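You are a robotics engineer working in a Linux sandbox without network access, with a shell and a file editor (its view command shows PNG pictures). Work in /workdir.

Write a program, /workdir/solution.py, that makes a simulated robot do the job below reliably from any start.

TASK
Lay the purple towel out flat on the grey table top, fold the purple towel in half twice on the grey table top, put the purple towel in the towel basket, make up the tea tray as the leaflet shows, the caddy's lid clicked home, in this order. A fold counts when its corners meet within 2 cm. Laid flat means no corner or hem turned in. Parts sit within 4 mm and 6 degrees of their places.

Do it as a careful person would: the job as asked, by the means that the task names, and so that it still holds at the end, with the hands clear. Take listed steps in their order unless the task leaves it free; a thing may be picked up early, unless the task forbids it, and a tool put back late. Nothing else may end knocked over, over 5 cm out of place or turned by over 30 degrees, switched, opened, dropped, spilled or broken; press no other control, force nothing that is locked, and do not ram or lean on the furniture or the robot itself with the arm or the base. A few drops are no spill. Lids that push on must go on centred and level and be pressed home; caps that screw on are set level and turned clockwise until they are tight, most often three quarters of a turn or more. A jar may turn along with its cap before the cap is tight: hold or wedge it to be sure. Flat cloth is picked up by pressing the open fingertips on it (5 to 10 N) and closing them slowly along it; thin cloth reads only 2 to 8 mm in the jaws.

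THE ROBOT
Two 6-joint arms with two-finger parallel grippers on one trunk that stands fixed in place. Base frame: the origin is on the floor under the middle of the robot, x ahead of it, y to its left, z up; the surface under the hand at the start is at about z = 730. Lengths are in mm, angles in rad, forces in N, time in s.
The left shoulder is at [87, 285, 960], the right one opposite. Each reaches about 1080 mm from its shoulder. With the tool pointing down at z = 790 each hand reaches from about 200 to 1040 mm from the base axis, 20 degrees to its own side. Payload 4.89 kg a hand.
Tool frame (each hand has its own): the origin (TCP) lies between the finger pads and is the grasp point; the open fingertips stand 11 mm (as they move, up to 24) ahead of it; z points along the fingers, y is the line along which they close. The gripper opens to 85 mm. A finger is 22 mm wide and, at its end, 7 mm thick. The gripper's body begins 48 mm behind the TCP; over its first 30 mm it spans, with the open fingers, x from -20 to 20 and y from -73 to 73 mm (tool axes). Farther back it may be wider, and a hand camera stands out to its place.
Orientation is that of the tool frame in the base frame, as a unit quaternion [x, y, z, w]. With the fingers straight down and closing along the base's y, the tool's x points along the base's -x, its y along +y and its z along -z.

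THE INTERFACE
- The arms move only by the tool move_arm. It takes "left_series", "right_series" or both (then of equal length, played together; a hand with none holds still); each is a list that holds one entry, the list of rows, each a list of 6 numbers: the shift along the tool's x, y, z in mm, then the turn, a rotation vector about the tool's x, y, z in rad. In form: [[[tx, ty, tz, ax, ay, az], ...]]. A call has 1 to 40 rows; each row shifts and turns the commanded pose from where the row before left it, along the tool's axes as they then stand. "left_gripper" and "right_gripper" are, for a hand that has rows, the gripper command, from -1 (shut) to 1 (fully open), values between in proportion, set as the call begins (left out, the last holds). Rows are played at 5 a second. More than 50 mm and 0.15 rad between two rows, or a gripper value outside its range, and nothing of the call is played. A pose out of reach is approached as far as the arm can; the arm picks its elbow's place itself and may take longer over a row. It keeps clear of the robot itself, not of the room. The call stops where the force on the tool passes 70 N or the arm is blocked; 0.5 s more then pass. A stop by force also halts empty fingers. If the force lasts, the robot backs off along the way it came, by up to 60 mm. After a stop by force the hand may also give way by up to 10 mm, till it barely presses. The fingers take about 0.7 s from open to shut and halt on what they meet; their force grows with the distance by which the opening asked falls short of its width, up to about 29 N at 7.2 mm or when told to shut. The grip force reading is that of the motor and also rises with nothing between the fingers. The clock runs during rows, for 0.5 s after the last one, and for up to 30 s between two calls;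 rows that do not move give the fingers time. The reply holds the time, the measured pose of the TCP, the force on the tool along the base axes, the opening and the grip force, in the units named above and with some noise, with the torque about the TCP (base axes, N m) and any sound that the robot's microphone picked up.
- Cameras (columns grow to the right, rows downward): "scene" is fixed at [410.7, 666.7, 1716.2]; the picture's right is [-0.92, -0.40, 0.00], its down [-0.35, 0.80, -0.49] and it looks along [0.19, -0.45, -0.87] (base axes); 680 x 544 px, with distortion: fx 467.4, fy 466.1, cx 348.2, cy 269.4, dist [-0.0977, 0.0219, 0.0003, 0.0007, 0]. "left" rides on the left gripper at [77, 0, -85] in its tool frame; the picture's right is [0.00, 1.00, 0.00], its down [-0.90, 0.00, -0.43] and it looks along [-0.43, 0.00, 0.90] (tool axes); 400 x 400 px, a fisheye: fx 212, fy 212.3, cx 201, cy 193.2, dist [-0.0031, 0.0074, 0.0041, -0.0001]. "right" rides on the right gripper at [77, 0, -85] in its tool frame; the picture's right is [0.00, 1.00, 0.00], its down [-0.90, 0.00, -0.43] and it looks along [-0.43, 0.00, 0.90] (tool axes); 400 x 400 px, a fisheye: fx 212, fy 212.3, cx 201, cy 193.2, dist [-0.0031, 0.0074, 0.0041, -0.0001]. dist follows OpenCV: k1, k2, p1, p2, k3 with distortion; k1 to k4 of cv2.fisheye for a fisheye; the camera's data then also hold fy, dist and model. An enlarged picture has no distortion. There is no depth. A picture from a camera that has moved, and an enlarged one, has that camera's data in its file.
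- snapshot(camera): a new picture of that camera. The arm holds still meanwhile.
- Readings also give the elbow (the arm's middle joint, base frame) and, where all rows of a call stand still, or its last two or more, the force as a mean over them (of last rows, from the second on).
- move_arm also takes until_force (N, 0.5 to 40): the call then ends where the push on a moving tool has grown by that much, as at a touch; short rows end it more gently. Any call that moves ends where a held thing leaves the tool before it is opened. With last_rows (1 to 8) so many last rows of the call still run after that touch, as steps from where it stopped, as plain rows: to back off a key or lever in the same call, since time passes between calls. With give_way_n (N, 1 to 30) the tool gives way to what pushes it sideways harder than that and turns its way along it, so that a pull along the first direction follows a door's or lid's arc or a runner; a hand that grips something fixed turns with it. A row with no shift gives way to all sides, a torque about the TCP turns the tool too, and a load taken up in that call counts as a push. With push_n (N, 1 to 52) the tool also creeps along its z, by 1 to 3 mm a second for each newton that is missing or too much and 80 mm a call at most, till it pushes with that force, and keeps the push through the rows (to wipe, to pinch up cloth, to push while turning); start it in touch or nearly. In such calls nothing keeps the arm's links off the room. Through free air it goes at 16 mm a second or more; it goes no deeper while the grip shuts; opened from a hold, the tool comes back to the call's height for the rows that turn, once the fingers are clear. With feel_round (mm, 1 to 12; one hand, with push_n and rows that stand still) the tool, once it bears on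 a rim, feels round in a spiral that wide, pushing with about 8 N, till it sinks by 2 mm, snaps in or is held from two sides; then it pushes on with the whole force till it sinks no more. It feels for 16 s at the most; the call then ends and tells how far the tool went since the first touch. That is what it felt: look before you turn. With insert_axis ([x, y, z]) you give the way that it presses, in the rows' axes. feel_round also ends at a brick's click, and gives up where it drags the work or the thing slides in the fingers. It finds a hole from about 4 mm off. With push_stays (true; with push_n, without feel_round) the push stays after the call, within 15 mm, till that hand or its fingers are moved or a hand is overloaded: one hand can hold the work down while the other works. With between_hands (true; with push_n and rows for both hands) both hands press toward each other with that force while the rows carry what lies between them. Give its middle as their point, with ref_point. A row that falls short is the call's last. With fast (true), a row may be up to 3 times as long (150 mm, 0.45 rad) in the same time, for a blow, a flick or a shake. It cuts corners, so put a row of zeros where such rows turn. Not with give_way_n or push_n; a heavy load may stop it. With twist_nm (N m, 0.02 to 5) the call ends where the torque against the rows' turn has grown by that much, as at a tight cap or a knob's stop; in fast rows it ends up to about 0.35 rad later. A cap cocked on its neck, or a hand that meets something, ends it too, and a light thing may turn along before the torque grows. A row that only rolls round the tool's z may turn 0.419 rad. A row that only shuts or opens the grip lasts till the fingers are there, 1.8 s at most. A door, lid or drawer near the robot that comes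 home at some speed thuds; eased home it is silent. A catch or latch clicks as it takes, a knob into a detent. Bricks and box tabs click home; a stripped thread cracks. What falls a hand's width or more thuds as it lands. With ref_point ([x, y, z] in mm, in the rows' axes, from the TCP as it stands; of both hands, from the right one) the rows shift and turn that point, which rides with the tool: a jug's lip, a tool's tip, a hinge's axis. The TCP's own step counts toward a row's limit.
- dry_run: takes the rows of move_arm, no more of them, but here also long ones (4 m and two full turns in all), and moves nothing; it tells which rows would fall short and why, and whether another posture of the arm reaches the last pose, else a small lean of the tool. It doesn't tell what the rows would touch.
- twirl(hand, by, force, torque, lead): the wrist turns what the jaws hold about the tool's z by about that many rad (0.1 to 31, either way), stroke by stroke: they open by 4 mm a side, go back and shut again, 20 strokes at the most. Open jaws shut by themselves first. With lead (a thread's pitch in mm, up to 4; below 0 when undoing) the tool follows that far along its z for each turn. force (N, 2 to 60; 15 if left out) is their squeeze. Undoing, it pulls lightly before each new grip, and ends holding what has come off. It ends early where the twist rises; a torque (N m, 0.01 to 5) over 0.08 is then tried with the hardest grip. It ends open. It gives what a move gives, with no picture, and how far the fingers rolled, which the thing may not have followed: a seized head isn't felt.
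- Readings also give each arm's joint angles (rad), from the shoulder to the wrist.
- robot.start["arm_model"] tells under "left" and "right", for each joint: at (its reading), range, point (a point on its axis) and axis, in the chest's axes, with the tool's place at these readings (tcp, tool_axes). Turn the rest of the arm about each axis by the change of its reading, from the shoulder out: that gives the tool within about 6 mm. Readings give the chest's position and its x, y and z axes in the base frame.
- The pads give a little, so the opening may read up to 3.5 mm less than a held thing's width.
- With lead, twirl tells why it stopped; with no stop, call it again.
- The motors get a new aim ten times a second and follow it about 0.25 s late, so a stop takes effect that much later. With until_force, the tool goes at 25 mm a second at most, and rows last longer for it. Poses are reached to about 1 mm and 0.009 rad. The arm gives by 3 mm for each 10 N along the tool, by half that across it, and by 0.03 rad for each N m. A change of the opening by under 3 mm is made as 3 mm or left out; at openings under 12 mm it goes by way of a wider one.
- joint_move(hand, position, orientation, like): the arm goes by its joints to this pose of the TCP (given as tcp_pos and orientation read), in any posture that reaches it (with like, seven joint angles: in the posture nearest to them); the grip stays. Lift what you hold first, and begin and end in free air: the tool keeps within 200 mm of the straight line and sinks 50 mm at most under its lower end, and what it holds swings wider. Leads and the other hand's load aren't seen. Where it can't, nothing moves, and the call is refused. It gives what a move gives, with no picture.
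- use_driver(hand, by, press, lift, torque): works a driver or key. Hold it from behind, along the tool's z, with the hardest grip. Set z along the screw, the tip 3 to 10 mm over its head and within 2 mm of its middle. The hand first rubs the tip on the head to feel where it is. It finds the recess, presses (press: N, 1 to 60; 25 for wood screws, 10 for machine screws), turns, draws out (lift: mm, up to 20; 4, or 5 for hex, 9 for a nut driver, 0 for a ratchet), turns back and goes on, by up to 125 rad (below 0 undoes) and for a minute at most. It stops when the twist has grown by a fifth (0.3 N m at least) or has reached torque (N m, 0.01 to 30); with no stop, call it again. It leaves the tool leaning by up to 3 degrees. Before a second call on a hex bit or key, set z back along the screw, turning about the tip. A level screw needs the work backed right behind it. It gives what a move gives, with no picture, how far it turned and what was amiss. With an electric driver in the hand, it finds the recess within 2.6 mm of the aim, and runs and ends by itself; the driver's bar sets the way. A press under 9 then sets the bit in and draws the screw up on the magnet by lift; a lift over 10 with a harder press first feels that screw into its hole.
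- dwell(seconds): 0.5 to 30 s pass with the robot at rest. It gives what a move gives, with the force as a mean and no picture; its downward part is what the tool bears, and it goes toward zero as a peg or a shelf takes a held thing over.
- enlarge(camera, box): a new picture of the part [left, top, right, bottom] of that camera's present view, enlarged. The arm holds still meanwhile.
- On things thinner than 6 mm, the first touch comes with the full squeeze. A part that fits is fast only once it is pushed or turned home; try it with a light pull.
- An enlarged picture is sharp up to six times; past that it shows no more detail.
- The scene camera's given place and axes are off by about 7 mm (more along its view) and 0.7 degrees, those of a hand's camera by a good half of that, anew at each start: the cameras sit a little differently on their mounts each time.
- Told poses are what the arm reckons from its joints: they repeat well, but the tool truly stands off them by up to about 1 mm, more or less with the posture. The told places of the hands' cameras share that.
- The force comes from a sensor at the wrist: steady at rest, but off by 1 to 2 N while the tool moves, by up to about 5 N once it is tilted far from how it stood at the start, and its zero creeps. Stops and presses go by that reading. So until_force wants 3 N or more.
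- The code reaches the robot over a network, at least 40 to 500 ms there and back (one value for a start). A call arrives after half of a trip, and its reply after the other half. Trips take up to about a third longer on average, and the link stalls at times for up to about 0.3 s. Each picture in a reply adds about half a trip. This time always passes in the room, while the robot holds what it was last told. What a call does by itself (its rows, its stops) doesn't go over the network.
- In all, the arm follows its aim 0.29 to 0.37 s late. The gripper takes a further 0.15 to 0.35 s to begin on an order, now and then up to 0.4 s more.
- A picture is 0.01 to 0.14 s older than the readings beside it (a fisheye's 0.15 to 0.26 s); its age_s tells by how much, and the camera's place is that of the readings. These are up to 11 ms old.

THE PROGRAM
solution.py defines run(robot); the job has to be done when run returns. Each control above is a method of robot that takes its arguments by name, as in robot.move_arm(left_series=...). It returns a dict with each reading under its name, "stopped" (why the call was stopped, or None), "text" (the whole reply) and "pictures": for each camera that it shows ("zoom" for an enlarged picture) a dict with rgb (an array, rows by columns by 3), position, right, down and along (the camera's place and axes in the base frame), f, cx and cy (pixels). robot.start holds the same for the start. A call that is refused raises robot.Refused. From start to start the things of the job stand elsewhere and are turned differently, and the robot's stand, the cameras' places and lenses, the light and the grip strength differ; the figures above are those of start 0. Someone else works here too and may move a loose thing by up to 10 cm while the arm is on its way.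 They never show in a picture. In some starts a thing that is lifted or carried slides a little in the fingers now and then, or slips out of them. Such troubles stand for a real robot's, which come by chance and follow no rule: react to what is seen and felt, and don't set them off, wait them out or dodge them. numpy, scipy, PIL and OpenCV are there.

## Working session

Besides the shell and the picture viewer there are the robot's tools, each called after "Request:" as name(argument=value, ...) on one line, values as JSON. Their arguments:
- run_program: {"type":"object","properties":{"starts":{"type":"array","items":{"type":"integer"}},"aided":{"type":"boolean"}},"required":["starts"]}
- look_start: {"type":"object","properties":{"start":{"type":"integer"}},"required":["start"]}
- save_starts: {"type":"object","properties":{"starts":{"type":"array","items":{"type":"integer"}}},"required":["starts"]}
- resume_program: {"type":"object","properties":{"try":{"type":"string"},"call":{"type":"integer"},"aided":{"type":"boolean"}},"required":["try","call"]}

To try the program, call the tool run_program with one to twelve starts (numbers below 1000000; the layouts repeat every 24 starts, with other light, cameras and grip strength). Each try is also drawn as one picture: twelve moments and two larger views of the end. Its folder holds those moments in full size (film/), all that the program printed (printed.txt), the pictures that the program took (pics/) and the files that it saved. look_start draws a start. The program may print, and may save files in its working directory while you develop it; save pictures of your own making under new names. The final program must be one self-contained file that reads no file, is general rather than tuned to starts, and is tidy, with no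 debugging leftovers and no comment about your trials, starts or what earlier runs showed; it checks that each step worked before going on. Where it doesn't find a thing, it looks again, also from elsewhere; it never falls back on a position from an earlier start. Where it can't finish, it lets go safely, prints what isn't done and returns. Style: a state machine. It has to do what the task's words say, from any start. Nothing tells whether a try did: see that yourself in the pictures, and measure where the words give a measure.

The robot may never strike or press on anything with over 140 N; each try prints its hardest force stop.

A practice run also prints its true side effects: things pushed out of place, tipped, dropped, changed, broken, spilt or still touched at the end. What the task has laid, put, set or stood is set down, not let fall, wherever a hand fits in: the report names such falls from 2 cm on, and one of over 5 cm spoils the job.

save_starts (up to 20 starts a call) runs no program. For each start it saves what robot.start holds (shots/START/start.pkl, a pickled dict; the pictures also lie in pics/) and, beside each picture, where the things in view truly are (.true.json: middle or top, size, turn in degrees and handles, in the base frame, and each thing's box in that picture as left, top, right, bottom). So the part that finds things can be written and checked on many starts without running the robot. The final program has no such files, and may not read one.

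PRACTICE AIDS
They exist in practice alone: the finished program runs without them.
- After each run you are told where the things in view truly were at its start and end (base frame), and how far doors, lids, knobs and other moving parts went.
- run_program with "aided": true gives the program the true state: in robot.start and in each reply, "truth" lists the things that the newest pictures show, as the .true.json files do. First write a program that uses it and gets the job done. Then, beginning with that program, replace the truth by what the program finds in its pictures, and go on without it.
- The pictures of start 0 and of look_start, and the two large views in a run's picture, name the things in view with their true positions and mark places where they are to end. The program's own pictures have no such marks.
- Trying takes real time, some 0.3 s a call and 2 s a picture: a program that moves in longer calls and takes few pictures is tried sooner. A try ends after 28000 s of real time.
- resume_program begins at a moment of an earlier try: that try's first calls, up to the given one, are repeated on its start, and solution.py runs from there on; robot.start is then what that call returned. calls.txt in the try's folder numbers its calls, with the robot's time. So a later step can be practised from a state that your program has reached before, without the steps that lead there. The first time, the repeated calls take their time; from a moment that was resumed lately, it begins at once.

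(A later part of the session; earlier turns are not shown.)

```bash
cd /workdir; cat src/b_rig.py
```

```text
# -------------------------------------------------------------------- robot

class Arm:
    """What one arm can reach without changing its posture."""

    ROLL_LIMIT = 166.0

    def __init__(self, side, start):
        model = start["arm_model"][side]
        point, axis = np.array(model["point"]), np.array(model["axis"])
        across = axis[1]

        def in_plane(vector):
            return np.linalg.norm(vector - across * (vector @ across))

        self.base = point[0] + start["chest position"]
        self.offset = (point[5] - point[0]) @ across
        self.span = in_plane(point[3] - point[1]) + in_plane(point[4] - point[3])
        self.wrist_link = abs((point[6] - point[5]) @ axis[5])
        self.hand_length = abs((model["tcp"] - point[5]) @ axis[6])
        self.right_limit = -520.0

    def posture(self, pose):
        """The forearm's far end, the normal of the arm's plane and the wrist's roll."""
        axes = tool_axes(pose)
        wrist = pose[:3] - self.hand_length * axes[:, 2] - self.base
        sine = np.clip(self.offset / np.hypot(*wrist[:2]), -1, 1)
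        across = at_height(heading(bearing(wrist) - np.degrees(np.arcsin(sine)) + 90), 0.0)
        outward = unit(np.cross(axes[:, 2], across))
        roll = np.degrees(np.arctan2(-axes[:, 1] @ outward, -axes[:, 0] @ outward))
        return wrist - self.wrist_link * outward - self.offset * across, across, roll

    def reaches(self, pose, spare=10.0):
        forearm, across, roll = self.posture(pose)
        return bool(280 < np.linalg.norm(forearm) < self.span - spare
                    and abs(roll) < self.ROLL_LIMIT
                    and abs(tool_axes(pose)[:, 2] @ across) < 0.85
                    and self.base[1] + forearm[1] > self.right_limit)

    def unwound(self, pose):
        """The same pose, its yaw counted the way the wrist gets there."""
        _, across, roll = self.posture(pose)
        natural = bearing(across) - 90 + roll
        pose = np.array(pose, float)
        pose[3] = natural + wrap(pose[3] - natural)
        return pose


class Rig:
    """Moves, grips and pictures, in poses of the base frame."""

    SAFE_Z = 885.0
    VIEW_BIAS = 5.0

    def __init__(self, robot):
        self.robot = robot
        self.reading = robot.start
        self.arms = {side: Arm(side, robot.start) for side in SIDES}
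        self.lenses = {side: robot.start["pictures"][side] for side in SIDES}
        self.mounts = {side: np.zeros(6) for side in SIDES}
        self.greys = {side: None for side in SIDES}
        self.rest_poses = {"left": np.array([370.0, 520, 1020, 0, 0, 0]),
                           "right": np.array([370.0, -380, 1020, 0, 0, 0])}
        self.camera_axes = {side: tool_axes(self.pose(side)).T @ View(self.lenses[side]).axes
                            for side in SIDES}

    def pose(self, side):
        axes = Rotation.from_quat(self.reading[side + "_orientation"]).as_matrix()
        return self.arms[side].unwound(pose_from(self.reading[side + "_tcp_pos"], axes))

    def width(self, side):
        return self.reading[side + "_grip_width"]

    def force(self, side):
        return np.array(self.reading[side + "_contact_force"])

    def move(self, paths, speed=220.0, grip=None, wait=0, **options):
        """Lead each hand through its poses, in step. True if a touch ended the move."""
        tracks = {side: [self.pose(side)] for side in paths}
        for goals in zip(*paths.values()):
            legs = {side: self.arms[side].unwound(goal) - tracks[side][-1]
                    for side, goal in zip(paths, goals)}
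            count = max(max(np.linalg.norm(leg[:3]) * 5 / speed,
                            (abs(leg[3]) + np.linalg.norm(leg[4:])) / 8, 1)
                        for leg in legs.values())
            count = int(np.ceil(count))
            for side, leg in legs.items():
                origin = tracks[side][-1]
                tracks[side] += [origin + leg * (i + 1) / count for i in range(count)]
        series = {side: self._rows(track) + [[0.0] * 6] * wait for side, track in tracks.items()}
        for first in range(0, len(next(iter(series.values()))), 40):
            call = dict(options)
            for side, rows in series.items():
                call[side + "_series"] = [rows[first:first + 40]]
                if grip is not None:
                    call[side + "_gripper"] = float(np.clip(2 * grip / FULL_OPEN - 1, -1, 1))
            self.reading = self.robot.move_arm(**call)
            stopped = self.reading["stopped"]
            if stopped and "until_force" in options and "as was asked" in stopped:
                return True
            if stopped:
                raise Trouble(stopped)
        for side, track in tracks.items():
            if "push_n" not in options and np.linalg.norm(self.pose(side)[:3] - track[-1][:3]) > 25:
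                raise Trouble(f"the {side} hand fell short of its goal")
        return False

    @staticmethod
    def _rows(track):
        rows = []
        for here, there in zip(track, track[1:]):
            axes = tool_axes(here)
            turn = Rotation.from_matrix(axes.T @ tool_axes(there)).as_rotvec()
            rows.append([float(v) for v in (*(axes.T @ (there[:3] - here[:3])), *turn)])
        return rows

    def go(self, side, *poses, **options):
        return self.move({side: list(poses)}, **options)

    def grip(self, sides, width, wait=3, **options):
        self.move({side: [] for side in sides}, grip=width, wait=wait, **options)

    def settle(self, side, pose):
        """Take out what is left between the hand and a pose close by."""
        for _ in range(2):
            error = self.pose(side) - self.arms[side].unwound(pose)
            if np.linalg.norm(error[:3]) < 0.35 and np.abs(error[3:]).max() < 0.25:
                break
            self.go(side, pose, wait=1)

    def travel(self, goals, **options):
        """Take empty hands to poses, passing over everything on the table."""
        paths = {}
        for side, goal in goals.items():
            here = self.pose(side)
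            paths[side] = [with_height(here, max(here[2], self.SAFE_Z)),
                           with_height(goal, max(goal[2], self.SAFE_Z)), goal]
        self.move(paths, **options)

    def rest(self, *sides):
        away = {side: self.rest_poses[side] for side in sides
                if np.linalg.norm(self.pose(side)[:3] - self.rest_poses[side][:3]) > 30}
        if away:
            self.travel(away)

    def make_way(self, side, *poses):
        """Send the other hand to its rest if it is near where this one is going."""
        other = self.pose(OTHER[side])
        sign = 1 if side == "left" else -1
        if min(sign * (pose[1] - other[1]) for pose in (self.pose(side), *poses)) < 420:
            self.rest(OTHER[side])

    def view_pose(self, side, target, height, offset=(0.0, 0.0)):
        """A pose whose camera looks on a point from as nearly above as the arm allows."""
        arm = self.arms[side]
        inward = np.sign(self.rest_poses[side][1] * 0.5 - target[1])
        steps = [(back, aside) for back in range(0, 440, 30) for aside in range(0, 330, 40)]
        for back, aside in sorted(steps, key=lambda step: np.hypot(*step)):
            aside *= inward
            camera = np.array([target[0] - back + offset[0], target[1] + aside + offset[1],
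                               TABLE_Z + height])
            lean, roll = np.degrees(np.arctan2(target[:2] - camera[:2], height))
            pose = np.array([*camera, 0, lean - self.VIEW_BIAS, roll / 2])
            pose = shifted(pose, -tool_axes(pose) @ CAMERA_ON_TOOL)
            if arm.reaches(pose):
                return pose
        raise Trouble("no place to look from")

    def picture(self, side, target, radius):
        """An enlarged picture of what lies within a radius of a point."""
        pose = self.pose(side)
        axes = tool_axes(pose)
        lens = View(self.lenses[side])
        lens.position, lens.axes = pose[:3] + axes @ CAMERA_ON_TOOL, axes @ self.camera_axes[side]
        middle = lens.project(target)
        size = lens.rgb.shape[0]
        half = lens.focal[0] * np.arctan(radius / np.linalg.norm(target - lens.position))
        half = int(np.clip(half, size / 12, size / 3))
        left, top = (int(v) for v in np.clip(middle - half, 0, size - 2 * half))
        reply = self.robot.enlarge(camera=side, box=[left, top, left + 2 * half, top + 2 * half])
        return self.view(side, reply["pictures"]["zoom"])

    def view(self, side, picture):
        return View(picture, self.mounts[side], self.greys[side])

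    def nearer(self, point):
        return min(SIDES, key=lambda side: distance(self.arms[side].base, point))

    def look(self, side, target, radius, height, offset=(0.0, 0.0)):
        target = at_height(target, TABLE_Z + 15)
        pose = self.view_pose(side, target, height, offset)
        self.make_way(side, pose)
        self.travel({side: pose}, grip=FULL_OPEN, wait=2)
        return self.picture(side, target, radius)
```

```bash
cd /workdir; cat src/c_survey.py src/d_plan.py
```

```text
# -------------------------------------------------------------------- survey

class Surveyor:
    """Finds the table and the things on it with the hands' cameras."""

    ROUND_KINDS = ("cup", "caddy", "outer lid", "teapot lid", "strainer", "inner lid")

    def __init__(self, rig, world):
        self.rig, self.world = rig, world
        self.calibrated = set()

    def find_table(self):
        """The front and left edges; the rest follows from the table's size."""
        for target in ((540, 660), (540, 520), (540, 800), (640, 660), (440, 660)):
            self.rig.greys["left"] = None
            view = self.rig.look("left", np.array(target), 230, 430)
            across = ticks(230, 1.0)
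            front = self._edge(view, [line((x, target[1] - 200, TABLE_Z), (x, target[1] - 90, TABLE_Z), 20)
                                      for x in target[0] + across], np.array([1, 0, 0]))
            if front is None:
                continue
            left = self._edge(view, [line((front[0] + 20, y, TABLE_Z), (front[0] + 150, y, TABLE_Z), 20)
                                     for y in target[1] + across], np.array([0, -1, 0]))
            if left is not None:
                self.world.front, self.world.left = front[0], left[1]
                self.world.right = left[1] - TABLE_SIZE[1]
                self.rig.arms["right"].right_limit = self.world.right + 30
                return
        raise Trouble("the table's corner was not found")

    @staticmethod
    def _edge(view, lines, inward):
        lines = np.array(lines)
        bare = [view.share("plain", lines + inward * depth) * view.share("no dark", lines + inward * depth)
                for depth in (5, 12, -5, -12)]
        scores = view.edge_strength(lines, inward, 1.5).mean(-1) * (np.mean(bare[:2], 0) - np.mean(bare[2:], 0))
        return lines[scores.argmax(), 0] if scores.max() > 0.15 else None

    def sweep(self, nudge):
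        """Pictures of the whole table, as (hand, picture, target)."""
        world, shots = self.world, []
        for column, y in enumerate(np.linspace(world.left - 140, world.right + 140, 5)):
            side = "left" if y > 0 else "right"
            for depth in (130, 400)[::1 if column % 2 == 0 else -1]:
                target = np.array([world.front + depth, y, TABLE_Z])
                view = self.rig.look(side, target, 215, 420 - abs(nudge), (0, nudge))
                if self.rig.greys[side] is None:
                    self.rig.greys[side] = view.grey
                shots.append((side, view.picture, target))
        return shots

    def candidates(self, shots, kinds, z=TABLE_Z):
        """Every likely sighting on the table as (score, kind, place), best first."""
        world, found = self.world, []
        for side, picture, target in shots:
            view = self.rig.view(side, picture)
            for kind in kinds:
                for place, score in spot(view, kind, at_height(target, z), 250, 2):
                    if 0 < place[0] - world.front < 570 and world.right < place[1] < world.left:
                        found.append((score, kind, place))
        return sorted(found, key=lambda sighting: -sighting[0])

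    def calibrate(self, side, sightings):
        """Learn how a camera sits on its hand by seeing one part from several sides."""
        arm = self.rig.arms[side]
        stations = [(0, 0, 0, 875), (90, 40, -60, 875), (150, 20, 50, 875), (-90, 0, 0, 875), (-60, 30, 0, 1040)]

        def poses(place):
            found = []
            for yaw, x, y, z in stations:
                choices = (np.array([*(place[:2] + turned((x + dx, y + dy), yaw)), z, yaw, 0, 0])
                           for dx, dy in ((0, 0), (0, 70), (0, -70), (70, 0), (70, 70), (70, -70)))
                found += [pose for pose in choices if arm.reaches(pose)][:1]
            return found

        ranked = sorted((sighting for sighting in sightings if sighting[0] > 0.45),
                        key=lambda sighting: -len(poses(sighting[2])))
        for _, kind, place in ranked[:3]:
            seen = []
            for pose in poses(place):
                self.rig.make_way(side, pose)
                self.rig.travel({side: pose}, wait=3)
                middle = place[:3] + UP * SHAPES[kind].outline[0, :, 2].mean()
                view = View(self.rig.picture(side, middle, 60).picture)
                fitted, score, depth = view.fit(SHAPES[kind], place, 20, depth_span=12)
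                if score > 0.25:
                    point = at_height(fitted, middle[2])
                    seen.append((view, point + unit(point - view.position) * depth))
            if len(seen) >= 3:
                mount, misfit = self._solve_mount(seen, middle[2])
                if misfit < 3:
                    self.rig.mounts[side] = mount
                    self.calibrated.add(side)
                    return
        raise Trouble(f"the {side} camera could not be calibrated")

    @staticmethod
    def _solve_mount(seen, z):
        def misfits(unknowns):
            mount, point = unknowns[:6], at_height(unknowns[6:], z)
            parts = [mount[:3] / 4.0, mount[3:] / 0.45]
            for view, sighted in seen:
                measured = (sighted - view.position) @ view.axes
                expected = ((point - view.position) @ view.axes - mount[:3]) @ rotation(np.radians(mount[3:]))
                far = np.linalg.norm(expected)
                parts += [(unit(measured) * far - expected) / 0.4, [(np.linalg.norm(measured) / far - 1) / 0.012]]
            return np.concatenate(parts)

        result = least_squares(misfits, [0] * 6 + list(seen[0][1][:2]), loss="soft_l1")
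        return result.x[:6], np.abs(result.fun[6:]).max()

    def survey(self):
        """Find the tray, the basket, the towel and all loose parts. Gives the kinds not found."""
        world, shots = self.world, []
        if world.front is None:
            self.find_table()
        for nudge in (0, 90):
            shots += self.sweep(nudge)
            for side in set(SIDES) - self.calibrated:
                self.calibrate(side, self.candidates(shots, self.ROUND_KINDS))
            missing = self._read(shots)
            if not missing:
                break
        if {"tray", "basket"} & set(missing):
            raise Trouble("not found: " + ", ".join(missing))
        return missing

    def _read(self, shots):
        world = self.world
        for kind in ("tray", "basket"):
            sightings = self.candidates(shots, [kind])
            if not sightings:
                return [kind]
            setattr(world, kind, sightings[0][2])
        outlines = [towel_outline(self.rig.view(side, picture), target, TABLE_Z + 8, world.tray)[0]
                    for side, picture, target in shots]
        world.towel = max((outline for outline in outlines if outline is not None), key=area, default=None)
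        world.parts = [part for part in world.parts if part.step is not None]
        wanted = [step.kind for step in LEAFLET if all(part.step is not step for part in world.parts)]
        for z, on_tray in ((TABLE_Z, False), (TABLE_Z + TRAY_FLOOR, True)):
            for score, kind, place in self.candidates(shots, set(wanted), z):
                if (kind in wanted and score > (0.5 if on_tray else 0.36)
                        and (box_gap(place, world.tray, world.tray[3], TRAY_HALF) < 0) == on_tray
                        and all(distance(place, part.place) > 36 for part in world.parts)):
                    world.parts.append(Part(kind, place))
                    wanted.remove(kind)
        return wanted + ["towel"] * (world.towel is None)

    def measure(self, kind):
        """A close look at the tray or the basket."""
        place = getattr(self.world, kind)
        view = self.rig.look(self.rig.nearer(place), place, 170, 310)
        found = confirm(view, kind, place, 12, 3)
        if found is None:
            raise Trouble(f"the {kind} is not where it was")
        setattr(self.world, kind, found)
        return view


# ------------------------------------------------------------------ planning

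LIFT = 115.0


@dataclass
class Grasp:
    """A way to hold a part: the tool's pose with the part at the origin."""

    pose: np.ndarray
    steady: bool
    cost: float = 0.0

    def at(self, place):
        return carried(self.pose, np.zeros(4), place)


@dataclass
class Move:
    part: Part
    side: str
    grasp: Grasp
    target: np.ndarray


def grasps(kind):
    """All ways to hold a kind of part. Only steady ones are exact enough for the tray."""
    build, found = BUILDS[kind], []
    if kind == "teapot":
        # Leaning along the handle, the fingertips prop the belly and the pot stays level.
        for lean, roll, flip in product((42, 25, 0, -25), (0, 20, -20, 35, -35), (1, -1)):
            pose = np.array([0, -62, build.tip_z + 1, 90 * flip, lean * flip, roll])
            steady = lean == 42 and roll == 0
            found.append(Grasp(backed_off(pose, tips_ahead(build.width) - 19), steady, 42 - lean + abs(roll) * 1.5))
        return found
    yaws = (0, 180, 20, -20, 160, 200, 35, -35, 145, 215) if kind == "sweet" else range(0, 360, 15)
    for yaw, lean in product(yaws, (0, 15, -15, 25, -25, 35, -35, 45, -45)):
        # The low corner of a leaning fingertip takes the place of its middle.
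        sine = np.sin(np.radians(lean))
        tip = at_height(heading(yaw) * 6 * np.sign(lean), build.tip_z + 11 * abs(sine))
        askew = abs(wrap(yaw, 180)) if kind == "sweet" else 0
        for offset in ((-22, 0) if kind == "sweet" and not askew else (0,)):
            steady = not lean and (kind != "sweet" or offset < 0)
            found.append(Grasp(tip_pose(tip + [offset, 0, 0], build.width, yaw, lean), steady,
                               abs(lean) + 1.5 * askew + 5 * (offset < 0)))
    return found


def openings(kind):
    """How wide the jaws open to take a part and to let go of it."""
    width = BUILDS[kind].width
    return min(width + {"teapot": 26, "sweet": 36}.get(kind, 22), FULL_OPEN), width + (7 if kind == "sweet" else 11)


class Planner:
    """Chooses the hand, the grasp and the spot for moving a part."""

    def __init__(self, rig, world):
        self.rig, self.world = rig, world

    def _cost(self, side, pose, width, discs, picking):
        """What a pose costs, or None if it is out of reach or too tight."""
        arm = self.rig.arms[side]
        above = [shifted(pose, UP * LIFT)] + [backed_off(pose, LIFT)] * picking
        if not all(arm.reaches(each) for each in (pose, *above)):
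            return None
        approach = (0, 25, 60) if picking and pose[4:].any() else (0,)
        gap = min(self.world.clearance(discs, backed_off(pose, back), width) for back in approach)
        return None if gap < 3 + 2 * picking else 0.08 * abs(arm.posture(pose)[2]) - 1.5 * min(gap, 18)

    def picks(self, part, place, discs, steady_only):
        """The ways to take a part from a place as (cost, hand, grasp), cheapest first."""
        found = []
        for side, grasp in product(SIDES, grasps(part.kind)):
            if grasp.steady or not steady_only:
                cost = self._cost(side, grasp.at(place), openings(part.kind)[0], discs, True)
                if cost is not None:
                    found.append((cost + grasp.cost, side, grasp))
        return sorted(found, key=lambda pick: pick[0])

    def _best_move(self, part, picks, target, discs):
        """The cheapest pick that can also put the part on a target; round parts may turn."""
        round_part = part.kind not in ("teapot", "sweet")
        moves, tried = [], set()
        for pick_cost, side, grasp in picks:
            if round_part and (side, grasp.pose[4]) in tried:
                continue
            tried.add((side, grasp.pose[4]))
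            for yaw in np.arange(0, 360, 10) if round_part else [target[3]]:
                place = np.array([*target[:3], yaw])
                cost = self._cost(side, grasp.at(place), openings(part.kind)[1], discs, False)
                if cost is not None:
                    turn = abs(wrap(yaw - part.place[3]))
                    moves.append((pick_cost + cost + 0.02 * turn, Move(part, side, grasp, place)))
            if moves and (round_part or len(moves) > 3):
                break
        return min(moves, key=lambda move: move[0], default=(0, None))[1]

    def to_seat(self, part, seat, start=None):
        discs = self.world.discs(without=part)
        return self._best_move(part, self.picks(part, part.place if start is None else start, discs, True), seat, discs)

    def to_spot(self, part, keep_out=None, seat=None):
        """A move to bare table, outside a region; if a seat is given, to where it is one move away."""
        world = self.world
        discs = world.discs(without=part)
        picks = self.picks(part, part.place, discs, False)
        grid = np.mgrid[world.front:world.front + world.LEAFLET_DEPTH:20, world.right:world.left:20]
        spots = grid.reshape(2, -1).T
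        radius = {"teapot": 92, "sweet": 42}.get(part.kind, 30)
        room = world.room(discs, spots) - radius
        usable = room > (12 if part.kind == "teapot" else 30)
        if keep_out is not None:
            usable &= keep_out(spots) > radius
        tray_arm = self.rig.arms[self.rig.nearer(world.tray)]
        stretch = np.linalg.norm(spots - tray_arm.base[:2], axis=1)
        costs = (np.linalg.norm(spots - part.place[:2], axis=1) * 0.3 - 2 * np.minimum(room, 48)
                 + 250 * (stretch > 880) + np.maximum(stretch - 780, 0))
        turns = sorted(range(-180, 180, 20), key=abs) if part.kind in ("teapot", "sweet") else [0]
        reach = {side: self.rig.arms[side].base[:2] for _, side, _ in picks}
        tried = []
        for spot_ in spots[usable][np.argsort(costs[usable])]:
            if (all(distance(spot_, base) > 1050 for base in reach.values())
                    or any(distance(spot_, other) < 35 for other in tried)):
                continue
            tried.append(spot_)
            for turn in turns:
                target = np.array([*spot_, TABLE_Z, part.place[3] + turn])
                move = self._best_move(part, picks[:40], target, discs)
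                if move and (seat is None or self.to_seat(part, seat, move.target)):
                    return move
            if len(tried) > 80:
                break
        return None
```

```bash
cd /workdir; cat src/e_parts.py src/f_towel.py
```

```text
# --------------------------------------------------------------------- parts

class Mover:
    """Takes parts from one place to another."""

    def __init__(self, rig, world):
        self.rig, self.world = rig, world
        self.holding = None

    def pick(self, move):
        rig, part, side = self.rig, move.part, move.side
        build = BUILDS[part.kind]
        hover = backed_off(move.grasp.at(part.place), LIFT)
        rig.make_way(side, hover)
        rig.travel({side: hover}, grip=openings(part.kind)[0], wait=3)
        view = rig.picture(side, part.place[:3] + UP * 25, 110 if part.kind == "teapot" else 70)
        found = [place for place, _ in spot(view, part.kind, part.place, 16)]
        if not found and part.place[2] > TABLE_Z + 1:
            found = [place for place in [confirm(view, part.kind, part.place)] if place is not None]
        if not found:
            raise Trouble(f"the {part.kind} is not where it was")
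        if SHAPES[part.kind].period == 0 and part.kind != "teapot":
            found[0][3] = part.place[3]
        turn = abs(wrap(found[0][3] - part.place[3]))
        part.place = found[0]
        if turn > 12:
            raise Replan(f"the {part.kind} is turned otherwise than was thought")
        pose = move.grasp.at(part.place)
        rig.go(side, backed_off(pose, 55))
        if rig.go(side, pose, until_force=6):
            rig.go(side, backed_off(rig.pose(side), 50))
            raise Trouble(f"the fingers met something on the way to the {part.kind}")
        rig.settle(side, pose)
        rig.grip([side], 0, wait=5)
        if abs(rig.width(side) - build.width) > 4.5:
            raise Trouble(f"the {part.kind} is not properly between the fingers")
        self.holding = move
        rig.go(side, shifted(pose, UP * 25), speed=60)
        rig.go(side, with_height(pose, self.carry_height(move)))

    def carry_height(self, move):
        """The tool's height at which the part passes over all that is on the way."""
        discs = self.world.discs(without=move.part)
        near = segment_gap(discs, move.part.place, move.target) < discs[:, 2] + 170
        foot = discs[near, 3].max(initial=TABLE_Z + 64) + 16
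        swing = 36 * (move.part.kind == "teapot" and not move.grasp.steady)
        return max(foot, move.target[2] + 45) + swing + move.grasp.pose[2]

    def carry(self, move):
        """Bring the part to where the camera sees past it onto its target."""
        pose = with_height(move.grasp.at(move.target), self.carry_height(move))
        aside = at_height(heading(pose[3]), 0.0)
        peek = next((each for each in (shifted(pose, aside * shift) for shift in (55, 30))
                     if not pose[4] and self.rig.arms[move.side].reaches(each)), pose)
        self.rig.make_way(move.side, peek)
        self.rig.go(move.side, peek, speed=170, wait=3)
        if abs(self.rig.width(move.side) - BUILDS[move.part.kind].width) > 7:
            self.holding = None
            raise Trouble(f"the {move.part.kind} has slipped out")

    def hold_now(self, move):
        """The grasp as it is by now: a part may have slid in the fingers."""
        side, kind = move.side, move.part.kind
        pose = self.rig.pose(side)
        expected = carried(np.zeros(6), move.grasp.pose, pose)[:4]
        middle = expected[:3] + UP * SHAPES[kind].outline[0, :, 2].mean()
        view = self.rig.picture(side, middle, 55)
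        place, score, depth = view.fit(SHAPES[kind], expected, 10, 4 * (kind == "sweet"), 8)
        place[:3] += unit(middle - view.position) * depth
        NOTE("in hand", kind, turned(place[:3] - expected[:3], -pose[3]), place[3] - expected[3], depth, score)
        if score < 0.2 or np.linalg.norm(place[:3] - expected[:3]) < 3:
            return move.grasp
        return Grasp(carried(pose, place, np.zeros(4)), True)

    def touch_down(self, side, pose, start=22.0):
        """Lower a part from above a pose until it touches. Gives how far above the pose that was."""
        rig = self.rig
        rig.go(side, shifted(pose, UP * start), speed=120)
        rig.settle(side, shifted(pose, UP * start))
        if not rig.go(side, shifted(pose, -UP * 8), speed=14, until_force=4):
            raise Trouble("the part found nothing to stand on")
        return rig.pose(side)[2] - pose[2]

    def release(self, move, place):
        rig, side = self.rig, move.side
        rig.grip([side], openings(move.part.kind)[1], wait=4)
        self.holding = None
        move.part.place = np.array(place)
        rig.go(side, shifted(rig.pose(side), UP * 30), speed=80)
        rig.go(side, with_height(rig.pose(side), rig.SAFE_Z))

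    def park(self, move):
        """Set a part on a bare spot of the table."""
        rig, side = self.rig, move.side
        self.pick(move)
        self.carry(move)
        view = rig.picture(side, move.target[:3], 80)
        if view.share("plain", move.target[:3] + ring(0, 34, 0, 60)) < 0.6:
            raise Trouble("the spot for a part is no longer free")
        self.set_down(move, move.target)

    def set_down(self, move, place):
        pose = move.grasp.at(place)
        self.rig.go(move.side, with_height(pose, self.rig.pose(move.side)[2]))
        early = self.touch_down(move.side, pose, 55 if move.part.kind == "teapot" else 22)
        NOTE("set down", move.part.kind, early)
        self.release(move, place)

    def put_back(self):
        """After trouble, set a part that is still held back where it came from."""
        move = self.holding
        if move and self.rig.width(move.side) > BUILDS[move.part.kind].width - 7:
            here = self.rig.pose(move.side)
            self.rig.go(move.side, with_height(here, max(here[2], self.carry_height(move))), speed=80)
            self.set_down(move, move.part.place)
        self.holding = None

    def seat(self, move, step):
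        """Set a part into its place on the tray."""
        rig, side = self.rig, move.side
        self.pick(move)
        self.carry(move)
        grasp = self.hold_now(move)
        socket = np.array([*move.target[:2], TABLE_Z + step.socket_z, self.world.tray[3]])
        view = rig.picture(side, socket[:3] + UP * SHAPES[step.socket].outline[0, :, 2].mean(), 65)
        socket = confirm(view, step.socket, socket)
        if socket is None:
            raise Trouble(f"the place for the {step.kind} is not where it was")
        NOTE("socket", step.socket, socket[:2] - move.target[:2])
        place = np.array([*socket[:2], *move.target[2:]])
        pose = grasp.at(place)
        if step.kind == "sweet":
            # The teapot's handle overhangs this place: come down beside it and slide under.
            beside = shifted(pose, turned((0, -20, 17), place[3]))
            rig.go(side, with_height(beside, rig.pose(side)[2]))
            if rig.go(side, beside, shifted(pose, UP * 17), until_force=4):
                raise Trouble("the sweet met something on its way under the handle")
            early = self.touch_down(side, pose, 17)
        else:
            rig.go(side, with_height(pose, rig.pose(side)[2]))
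            early = self.touch_down(side, pose, 42 if step.kind == "strainer" else 24)
        NOTE("seated", step.kind, early)
        if step.kind == "outer lid":
            rig.grip([side], 0, wait=6, push_n=25)
            NOTE("pressed", rig.pose(side)[2] - pose[2], "snap" in rig.reading["text"])
        self.release(move, place)

    def slide_tray(self, shift):
        """Pull the empty tray sideways by its wall."""
        rig, world = self.rig, self.world
        side = rig.nearer(world.tray)
        quarter = max(range(4), key=lambda each: heading(world.tray[3] + 90 * each)[1] * shift)
        outward = world.tray[3] + 90 * quarter
        wall = at_height(world.tray[:2] + heading(outward) * (TRAY_HALF[quarter % 2] - 2), TABLE_Z + 13.5)
        pose = tip_pose(wall, 4, wrap(outward - 90, 180))
        rig.make_way(side, pose)
        rig.travel({side: shifted(pose, UP * 40)}, grip=22)
        if rig.go(side, pose, until_force=6):
            raise Trouble("the fingers met something on the way to the tray's wall")
        rig.grip([side], 0, wait=5)
        if not 1 < rig.width(side) < 9:
            raise Trouble("the tray's wall is not between the fingers")
        rig.go(side, shifted(pose, (0, shift, 1)), speed=50)
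        rig.grip([side], 22)
        rig.go(side, shifted(rig.pose(side), UP * 40))
        world.tray = world.tray + [0, shift, 0, 0]


# --------------------------------------------------------------------- towel

def heap_tips(outline):
    """The outline's points that stand out most, as (sharpness, point, outward direction)."""
    low = outline.min(0) - 70
    mask = np.zeros((outline.max(0) - low + 70).astype(int)[::-1], np.float32)
    cv2.fillPoly(mask, [np.round(outline - low).astype(np.int32)], 1.0)

    def cloth_round(radius):
        offsets = ring(0, radius, 0, 150)[:, :2]
        x, y = np.moveaxis(np.round(outline[:, None] + offsets - low).astype(int), -1, 0)
        return mask[y, x], offsets

    near, offsets = cloth_round(30)
    sharpness = 1 - near.mean(1) - cloth_round(65)[0].mean(1)
    tips = []
    for index in np.argsort(-sharpness):
        if sharpness[index] > 0.1 and all(distance(outline[index], tip[1]) > 45 for tip in tips):
            tips.append((sharpness[index], outline[index], -unit(near[index] @ offsets)))
    return tips[:6]


def rectangle_corners(outline):
    """The corners of the four lines along an outline's sides, from near left round by near right."""
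    centre, _, angle = cv2.minAreaRect(outline.astype(np.float32))
    square = turned(outline - centre, -wrap(angle, 90))
    half = np.abs(square).max(0)
    sides = []
    for axis, sign in ((1, 1), (0, -1), (1, -1), (0, 1)):
        chosen = (square[:, axis] * sign > half[axis] * 0.6) & (np.abs(square[:, 1 - axis]) < half[1 - axis] - 22)
        if chosen.sum() < 10:
            return None
        *along, x, y = cv2.fitLine(outline[chosen].astype(np.float32), cv2.DIST_HUBER, 1.5, 0.01, 0.01).ravel()
        normal = turned(along, 90)
        sides.append((normal, normal @ [x, y]))
    return np.array([np.linalg.solve([a[0], b[0]], [a[1], b[1]]) for a, b in zip(sides, sides[1:] + sides[:1])])


def side_lengths(corners):
    """The lengths of the near, right, far and left side."""
    return np.linalg.norm(corners - np.roll(corners, -1, 0), axis=1)


def corner_axes(corners):
    """The directions away from the robot and to the left, along a rectangle's sides."""
    left = unit(corners[0] - corners[1] + corners[3] - corners[2]
                + turned(corners[3] - corners[0] + corners[2] - corners[1], 90))
    return turned(left, -90), left


class Towel:
    """Spreads, folds and stows the towel."""

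    NEAR_HEM = 34.0
    HANDS_APART = 248.0

    def __init__(self, rig, world):
        self.rig, self.world = rig, world
        self.zone = None
        self.holders = []

    def look(self, centre, z, side=None):
        """The towel's outline, from a picture that shows all of it."""
        rig, world = self.rig, self.world
        for radius, height in ((225, 430), (260, 490), (260, 490)):
            view = rig.look(side or rig.nearer(centre), centre, radius, height)
            outline, whole = towel_outline(view, centre, TABLE_Z + z, world.tray)
            if outline is None:
                break
            world.towel = outline
            if whole:
                KEEP(view, outline)
                return outline
            centre = (outline.min(0) + outline.max(0)) / 2
        raise Trouble("the towel is not where it was")

    def middle(self):
        return (self.world.towel.min(0) + self.world.towel.max(0)) / 2

    def flat_corners(self, outline):
        """The corners of the towel if it lies flat with nothing turned in, else None."""
        corners = rectangle_corners(outline)
        if corners is None:
            return None
        NOTE("flat?", side_lengths(corners), depth_inside(outline, corners), area(outline) / TOWEL_SIDE ** 2)
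        flat = (np.abs(side_lengths(corners) - TOWEL_SIDE).max() < 16
                and depth_inside(outline, corners).min() > -13
                and area(outline) > 0.95 * TOWEL_SIDE ** 2)
        return corners if flat else None

    def pinch(self, poses, width, stages, start=4.0):
        """Press open fingertips on the cloth at poses and close them along it."""
        rig = self.rig
        rig.travel({side: shifted(pose, UP * 70) for side, pose in poses.items()}, grip=width)
        rig.move({side: [shifted(pose, UP * start)] for side, pose in poses.items()}, speed=120)
        rig.grip(poses, width, wait=4 + int(start / 3), push_n=7)
        self.holders = sorted({*self.holders, *poses})
        for stage in stages:
            rig.grip(poses, stage, push_n=7)
        self.check_hold()

    def check_hold(self):
        if any(self.rig.width(side) < 1.5 for side in self.holders):
            raise Trouble("the towel is not between the fingers")

    def pinch_hem(self, side, point, outward, width, inset, thickness, stages):
        """Pinch all layers at a hem: the outer finger slides on the table, the inner one stays."""
        rig = self.rig
        yaw = wrap(bearing(outward) - 90, 180)
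        sign = np.sign(heading(yaw + 90) @ outward)

        def pose(opening):
            tilt = np.arcsin(min(0.35, thickness / (opening + 7)))
            middle = point - outward * (inset + (width - max(opening, 8)) / 2)
            tip = at_height(middle, TABLE_Z + (opening / 2 + 7) * np.sin(tilt))
            return tip_pose(tip, opening, yaw, 0, -sign * np.degrees(tilt))

        rig.make_way(side, pose(width))
        rig.travel({side: shifted(pose(width), UP * 70)}, grip=width)
        rig.go(side, shifted(pose(width), UP * 4), speed=120)
        rig.grip([side], width, wait=4, push_n=8)
        self.holders = [side]
        for before, after in zip((width, *stages), stages):
            step = (pose(after) - pose(before)) * [1, 1, 0, 1, 1, 1]
            rig.go(side, rig.pose(side) + step, speed=max(np.linalg.norm(step[:2]) * 1.7, 1), grip=after, wait=1, push_n=8)
        self.check_hold()

    def let_go(self, width=30):
        rig = self.rig
        rig.grip(self.holders, width)
        sides, self.holders = self.holders, []
        rig.move({side: [shifted(rig.pose(side), UP * 80)] for side in sides}, speed=120)

    def tip_grips(self, outline):
        """Poses for one or both hands on the tips that most likely are neighbouring corners."""
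        rig, world = self.rig, self.world
        world.towel = None
        discs = world.discs()
        world.towel = outline
        options = {side: [] for side in SIDES}
        for (sharpness, point, outward), side in product(heap_tips(outline), SIDES):
            yaw = bearing(outward) + (-90 if side == "left" else 90)
            pose = tip_pose(at_height(point - outward * 26, TABLE_Z + 6), 46, wrap(yaw))
            if rig.arms[side].reaches(pose) and abs(pose[3]) < 135 and world.clearance(discs, pose, 46) > 3:
                options[side].append((sharpness, pose))
        pairs = [(a + b + distance(left, right) / 1500, left, right)
                 for (a, left), (b, right) in product(options["left"], options["right"])
                 if left[1] - right[1] > 130 and distance(left, right) < TOWEL_SIDE - 15]
        if pairs:
            return dict(zip(SIDES, max(pairs, key=lambda pair: pair[0])[1:]))
        singles = [(sharpness, side, pose) for side in SIDES for sharpness, pose in options[side]]
        if not singles:
            raise Trouble("no corner of the towel can be reached")
        _, side, pose = max(singles, key=lambda single: single[0])
        return {side: pose}

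    def held_at(self, x, z):
        """Paths' poses for the holding hands, side by side over the folding place."""
        apart = self.HANDS_APART / 2
        return {side: np.array([x, self.zone[1] + (apart if side == "left" else -apart), z, 0, 0, 0])
                for side in self.holders}

    def lead(self, stations, **options):
        poses = [self.held_at(self.world.front + depth, z) for depth, z in stations]
        self.rig.move({side: [each[side] for each in poses] for side in self.holders}, **options)

    def spread(self, outline):
        """Lift the towel by two corners and draw it onto the table over the front edge."""
        rig = self.rig
        grips = self.tip_grips(outline)
        rig.rest(*set(SIDES) - set(grips))
        self.pinch(grips, 46, (25, 12, 0), start=16)
        rig.move({side: [shifted(rig.pose(side), UP * 40)] for side in grips}, speed=80)
        middle = np.mean(list(grips.values()), 0)
        apart = min(distance(*grips.values()), self.HANDS_APART) / 2 if len(grips) == 2 else 0
        rig.move({side: [np.array([middle[0] - 40, middle[1] + (apart if side == "left" else -apart), 1120, 0, 0, 0])]
                  for side in grips}, speed=140)
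        self.check_hold()
        self.lay_out()

    def lay_out(self):
        self.lead([(-40, 1120), (-40, 950)], speed=200, wait=2)
        self.lead([(62, 860), (162, 800), (self.NEAR_HEM + 270, 775), (self.NEAR_HEM + 270, 760)], speed=125)
        self.let_go()

    def fold_first(self, corners):
        """Both hands bring the far corners onto the near ones."""
        away, left = corner_axes(corners)
        starts, ends = {}, {}
        for side, far, near, sign in (("left", 3, 0, 1), ("right", 2, 1, -1)):
            inward = -left * sign * 18
            starts[side] = tip_pose(at_height(corners[far] + inward - away * 14, TABLE_Z + 6), 40, bearing(away) - 90 * sign)
            ends[side] = corners[near] + inward + away * TUNE("f1", 48)
        self.pinch(starts, 40, (0,))
        arc = np.linspace(0, np.pi, 12)[1:]
        self.rig.move({side: [np.array([*(start[:2] + (ends[side] - start[:2]) * (1 - np.cos(angle)) / 2),
                                        760 + 8 * angle / np.pi + 95 * np.sin(angle), *start[3:]]) for angle in arc]
                       for side, start in starts.items()})
        self.check_hold()
        self.let_go()

    def fold_second(self, corners):
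        """One hand brings the right end of the strip onto the left one."""
        away, left = corner_axes(corners)
        self.pinch_hem("right", corners[1] + away * 60, -left, 44, 14, 8, (28, 16, 0))
        start = self.rig.pose("right")[:2] + left * 20
        end = corners[0] + away * 60 - left * TUNE("f2", 25)
        self.rig.go("right", *[np.array([*(start + (end - start) * share), z, bearing(away), 0, 0])
                               for share, z in ((0, 825), (0.2, 855), (0.4, 868), (0.6, 860), (0.8, 830), (0.93, 800), (1, 782))])
        self.check_hold()
        self.let_go()
```

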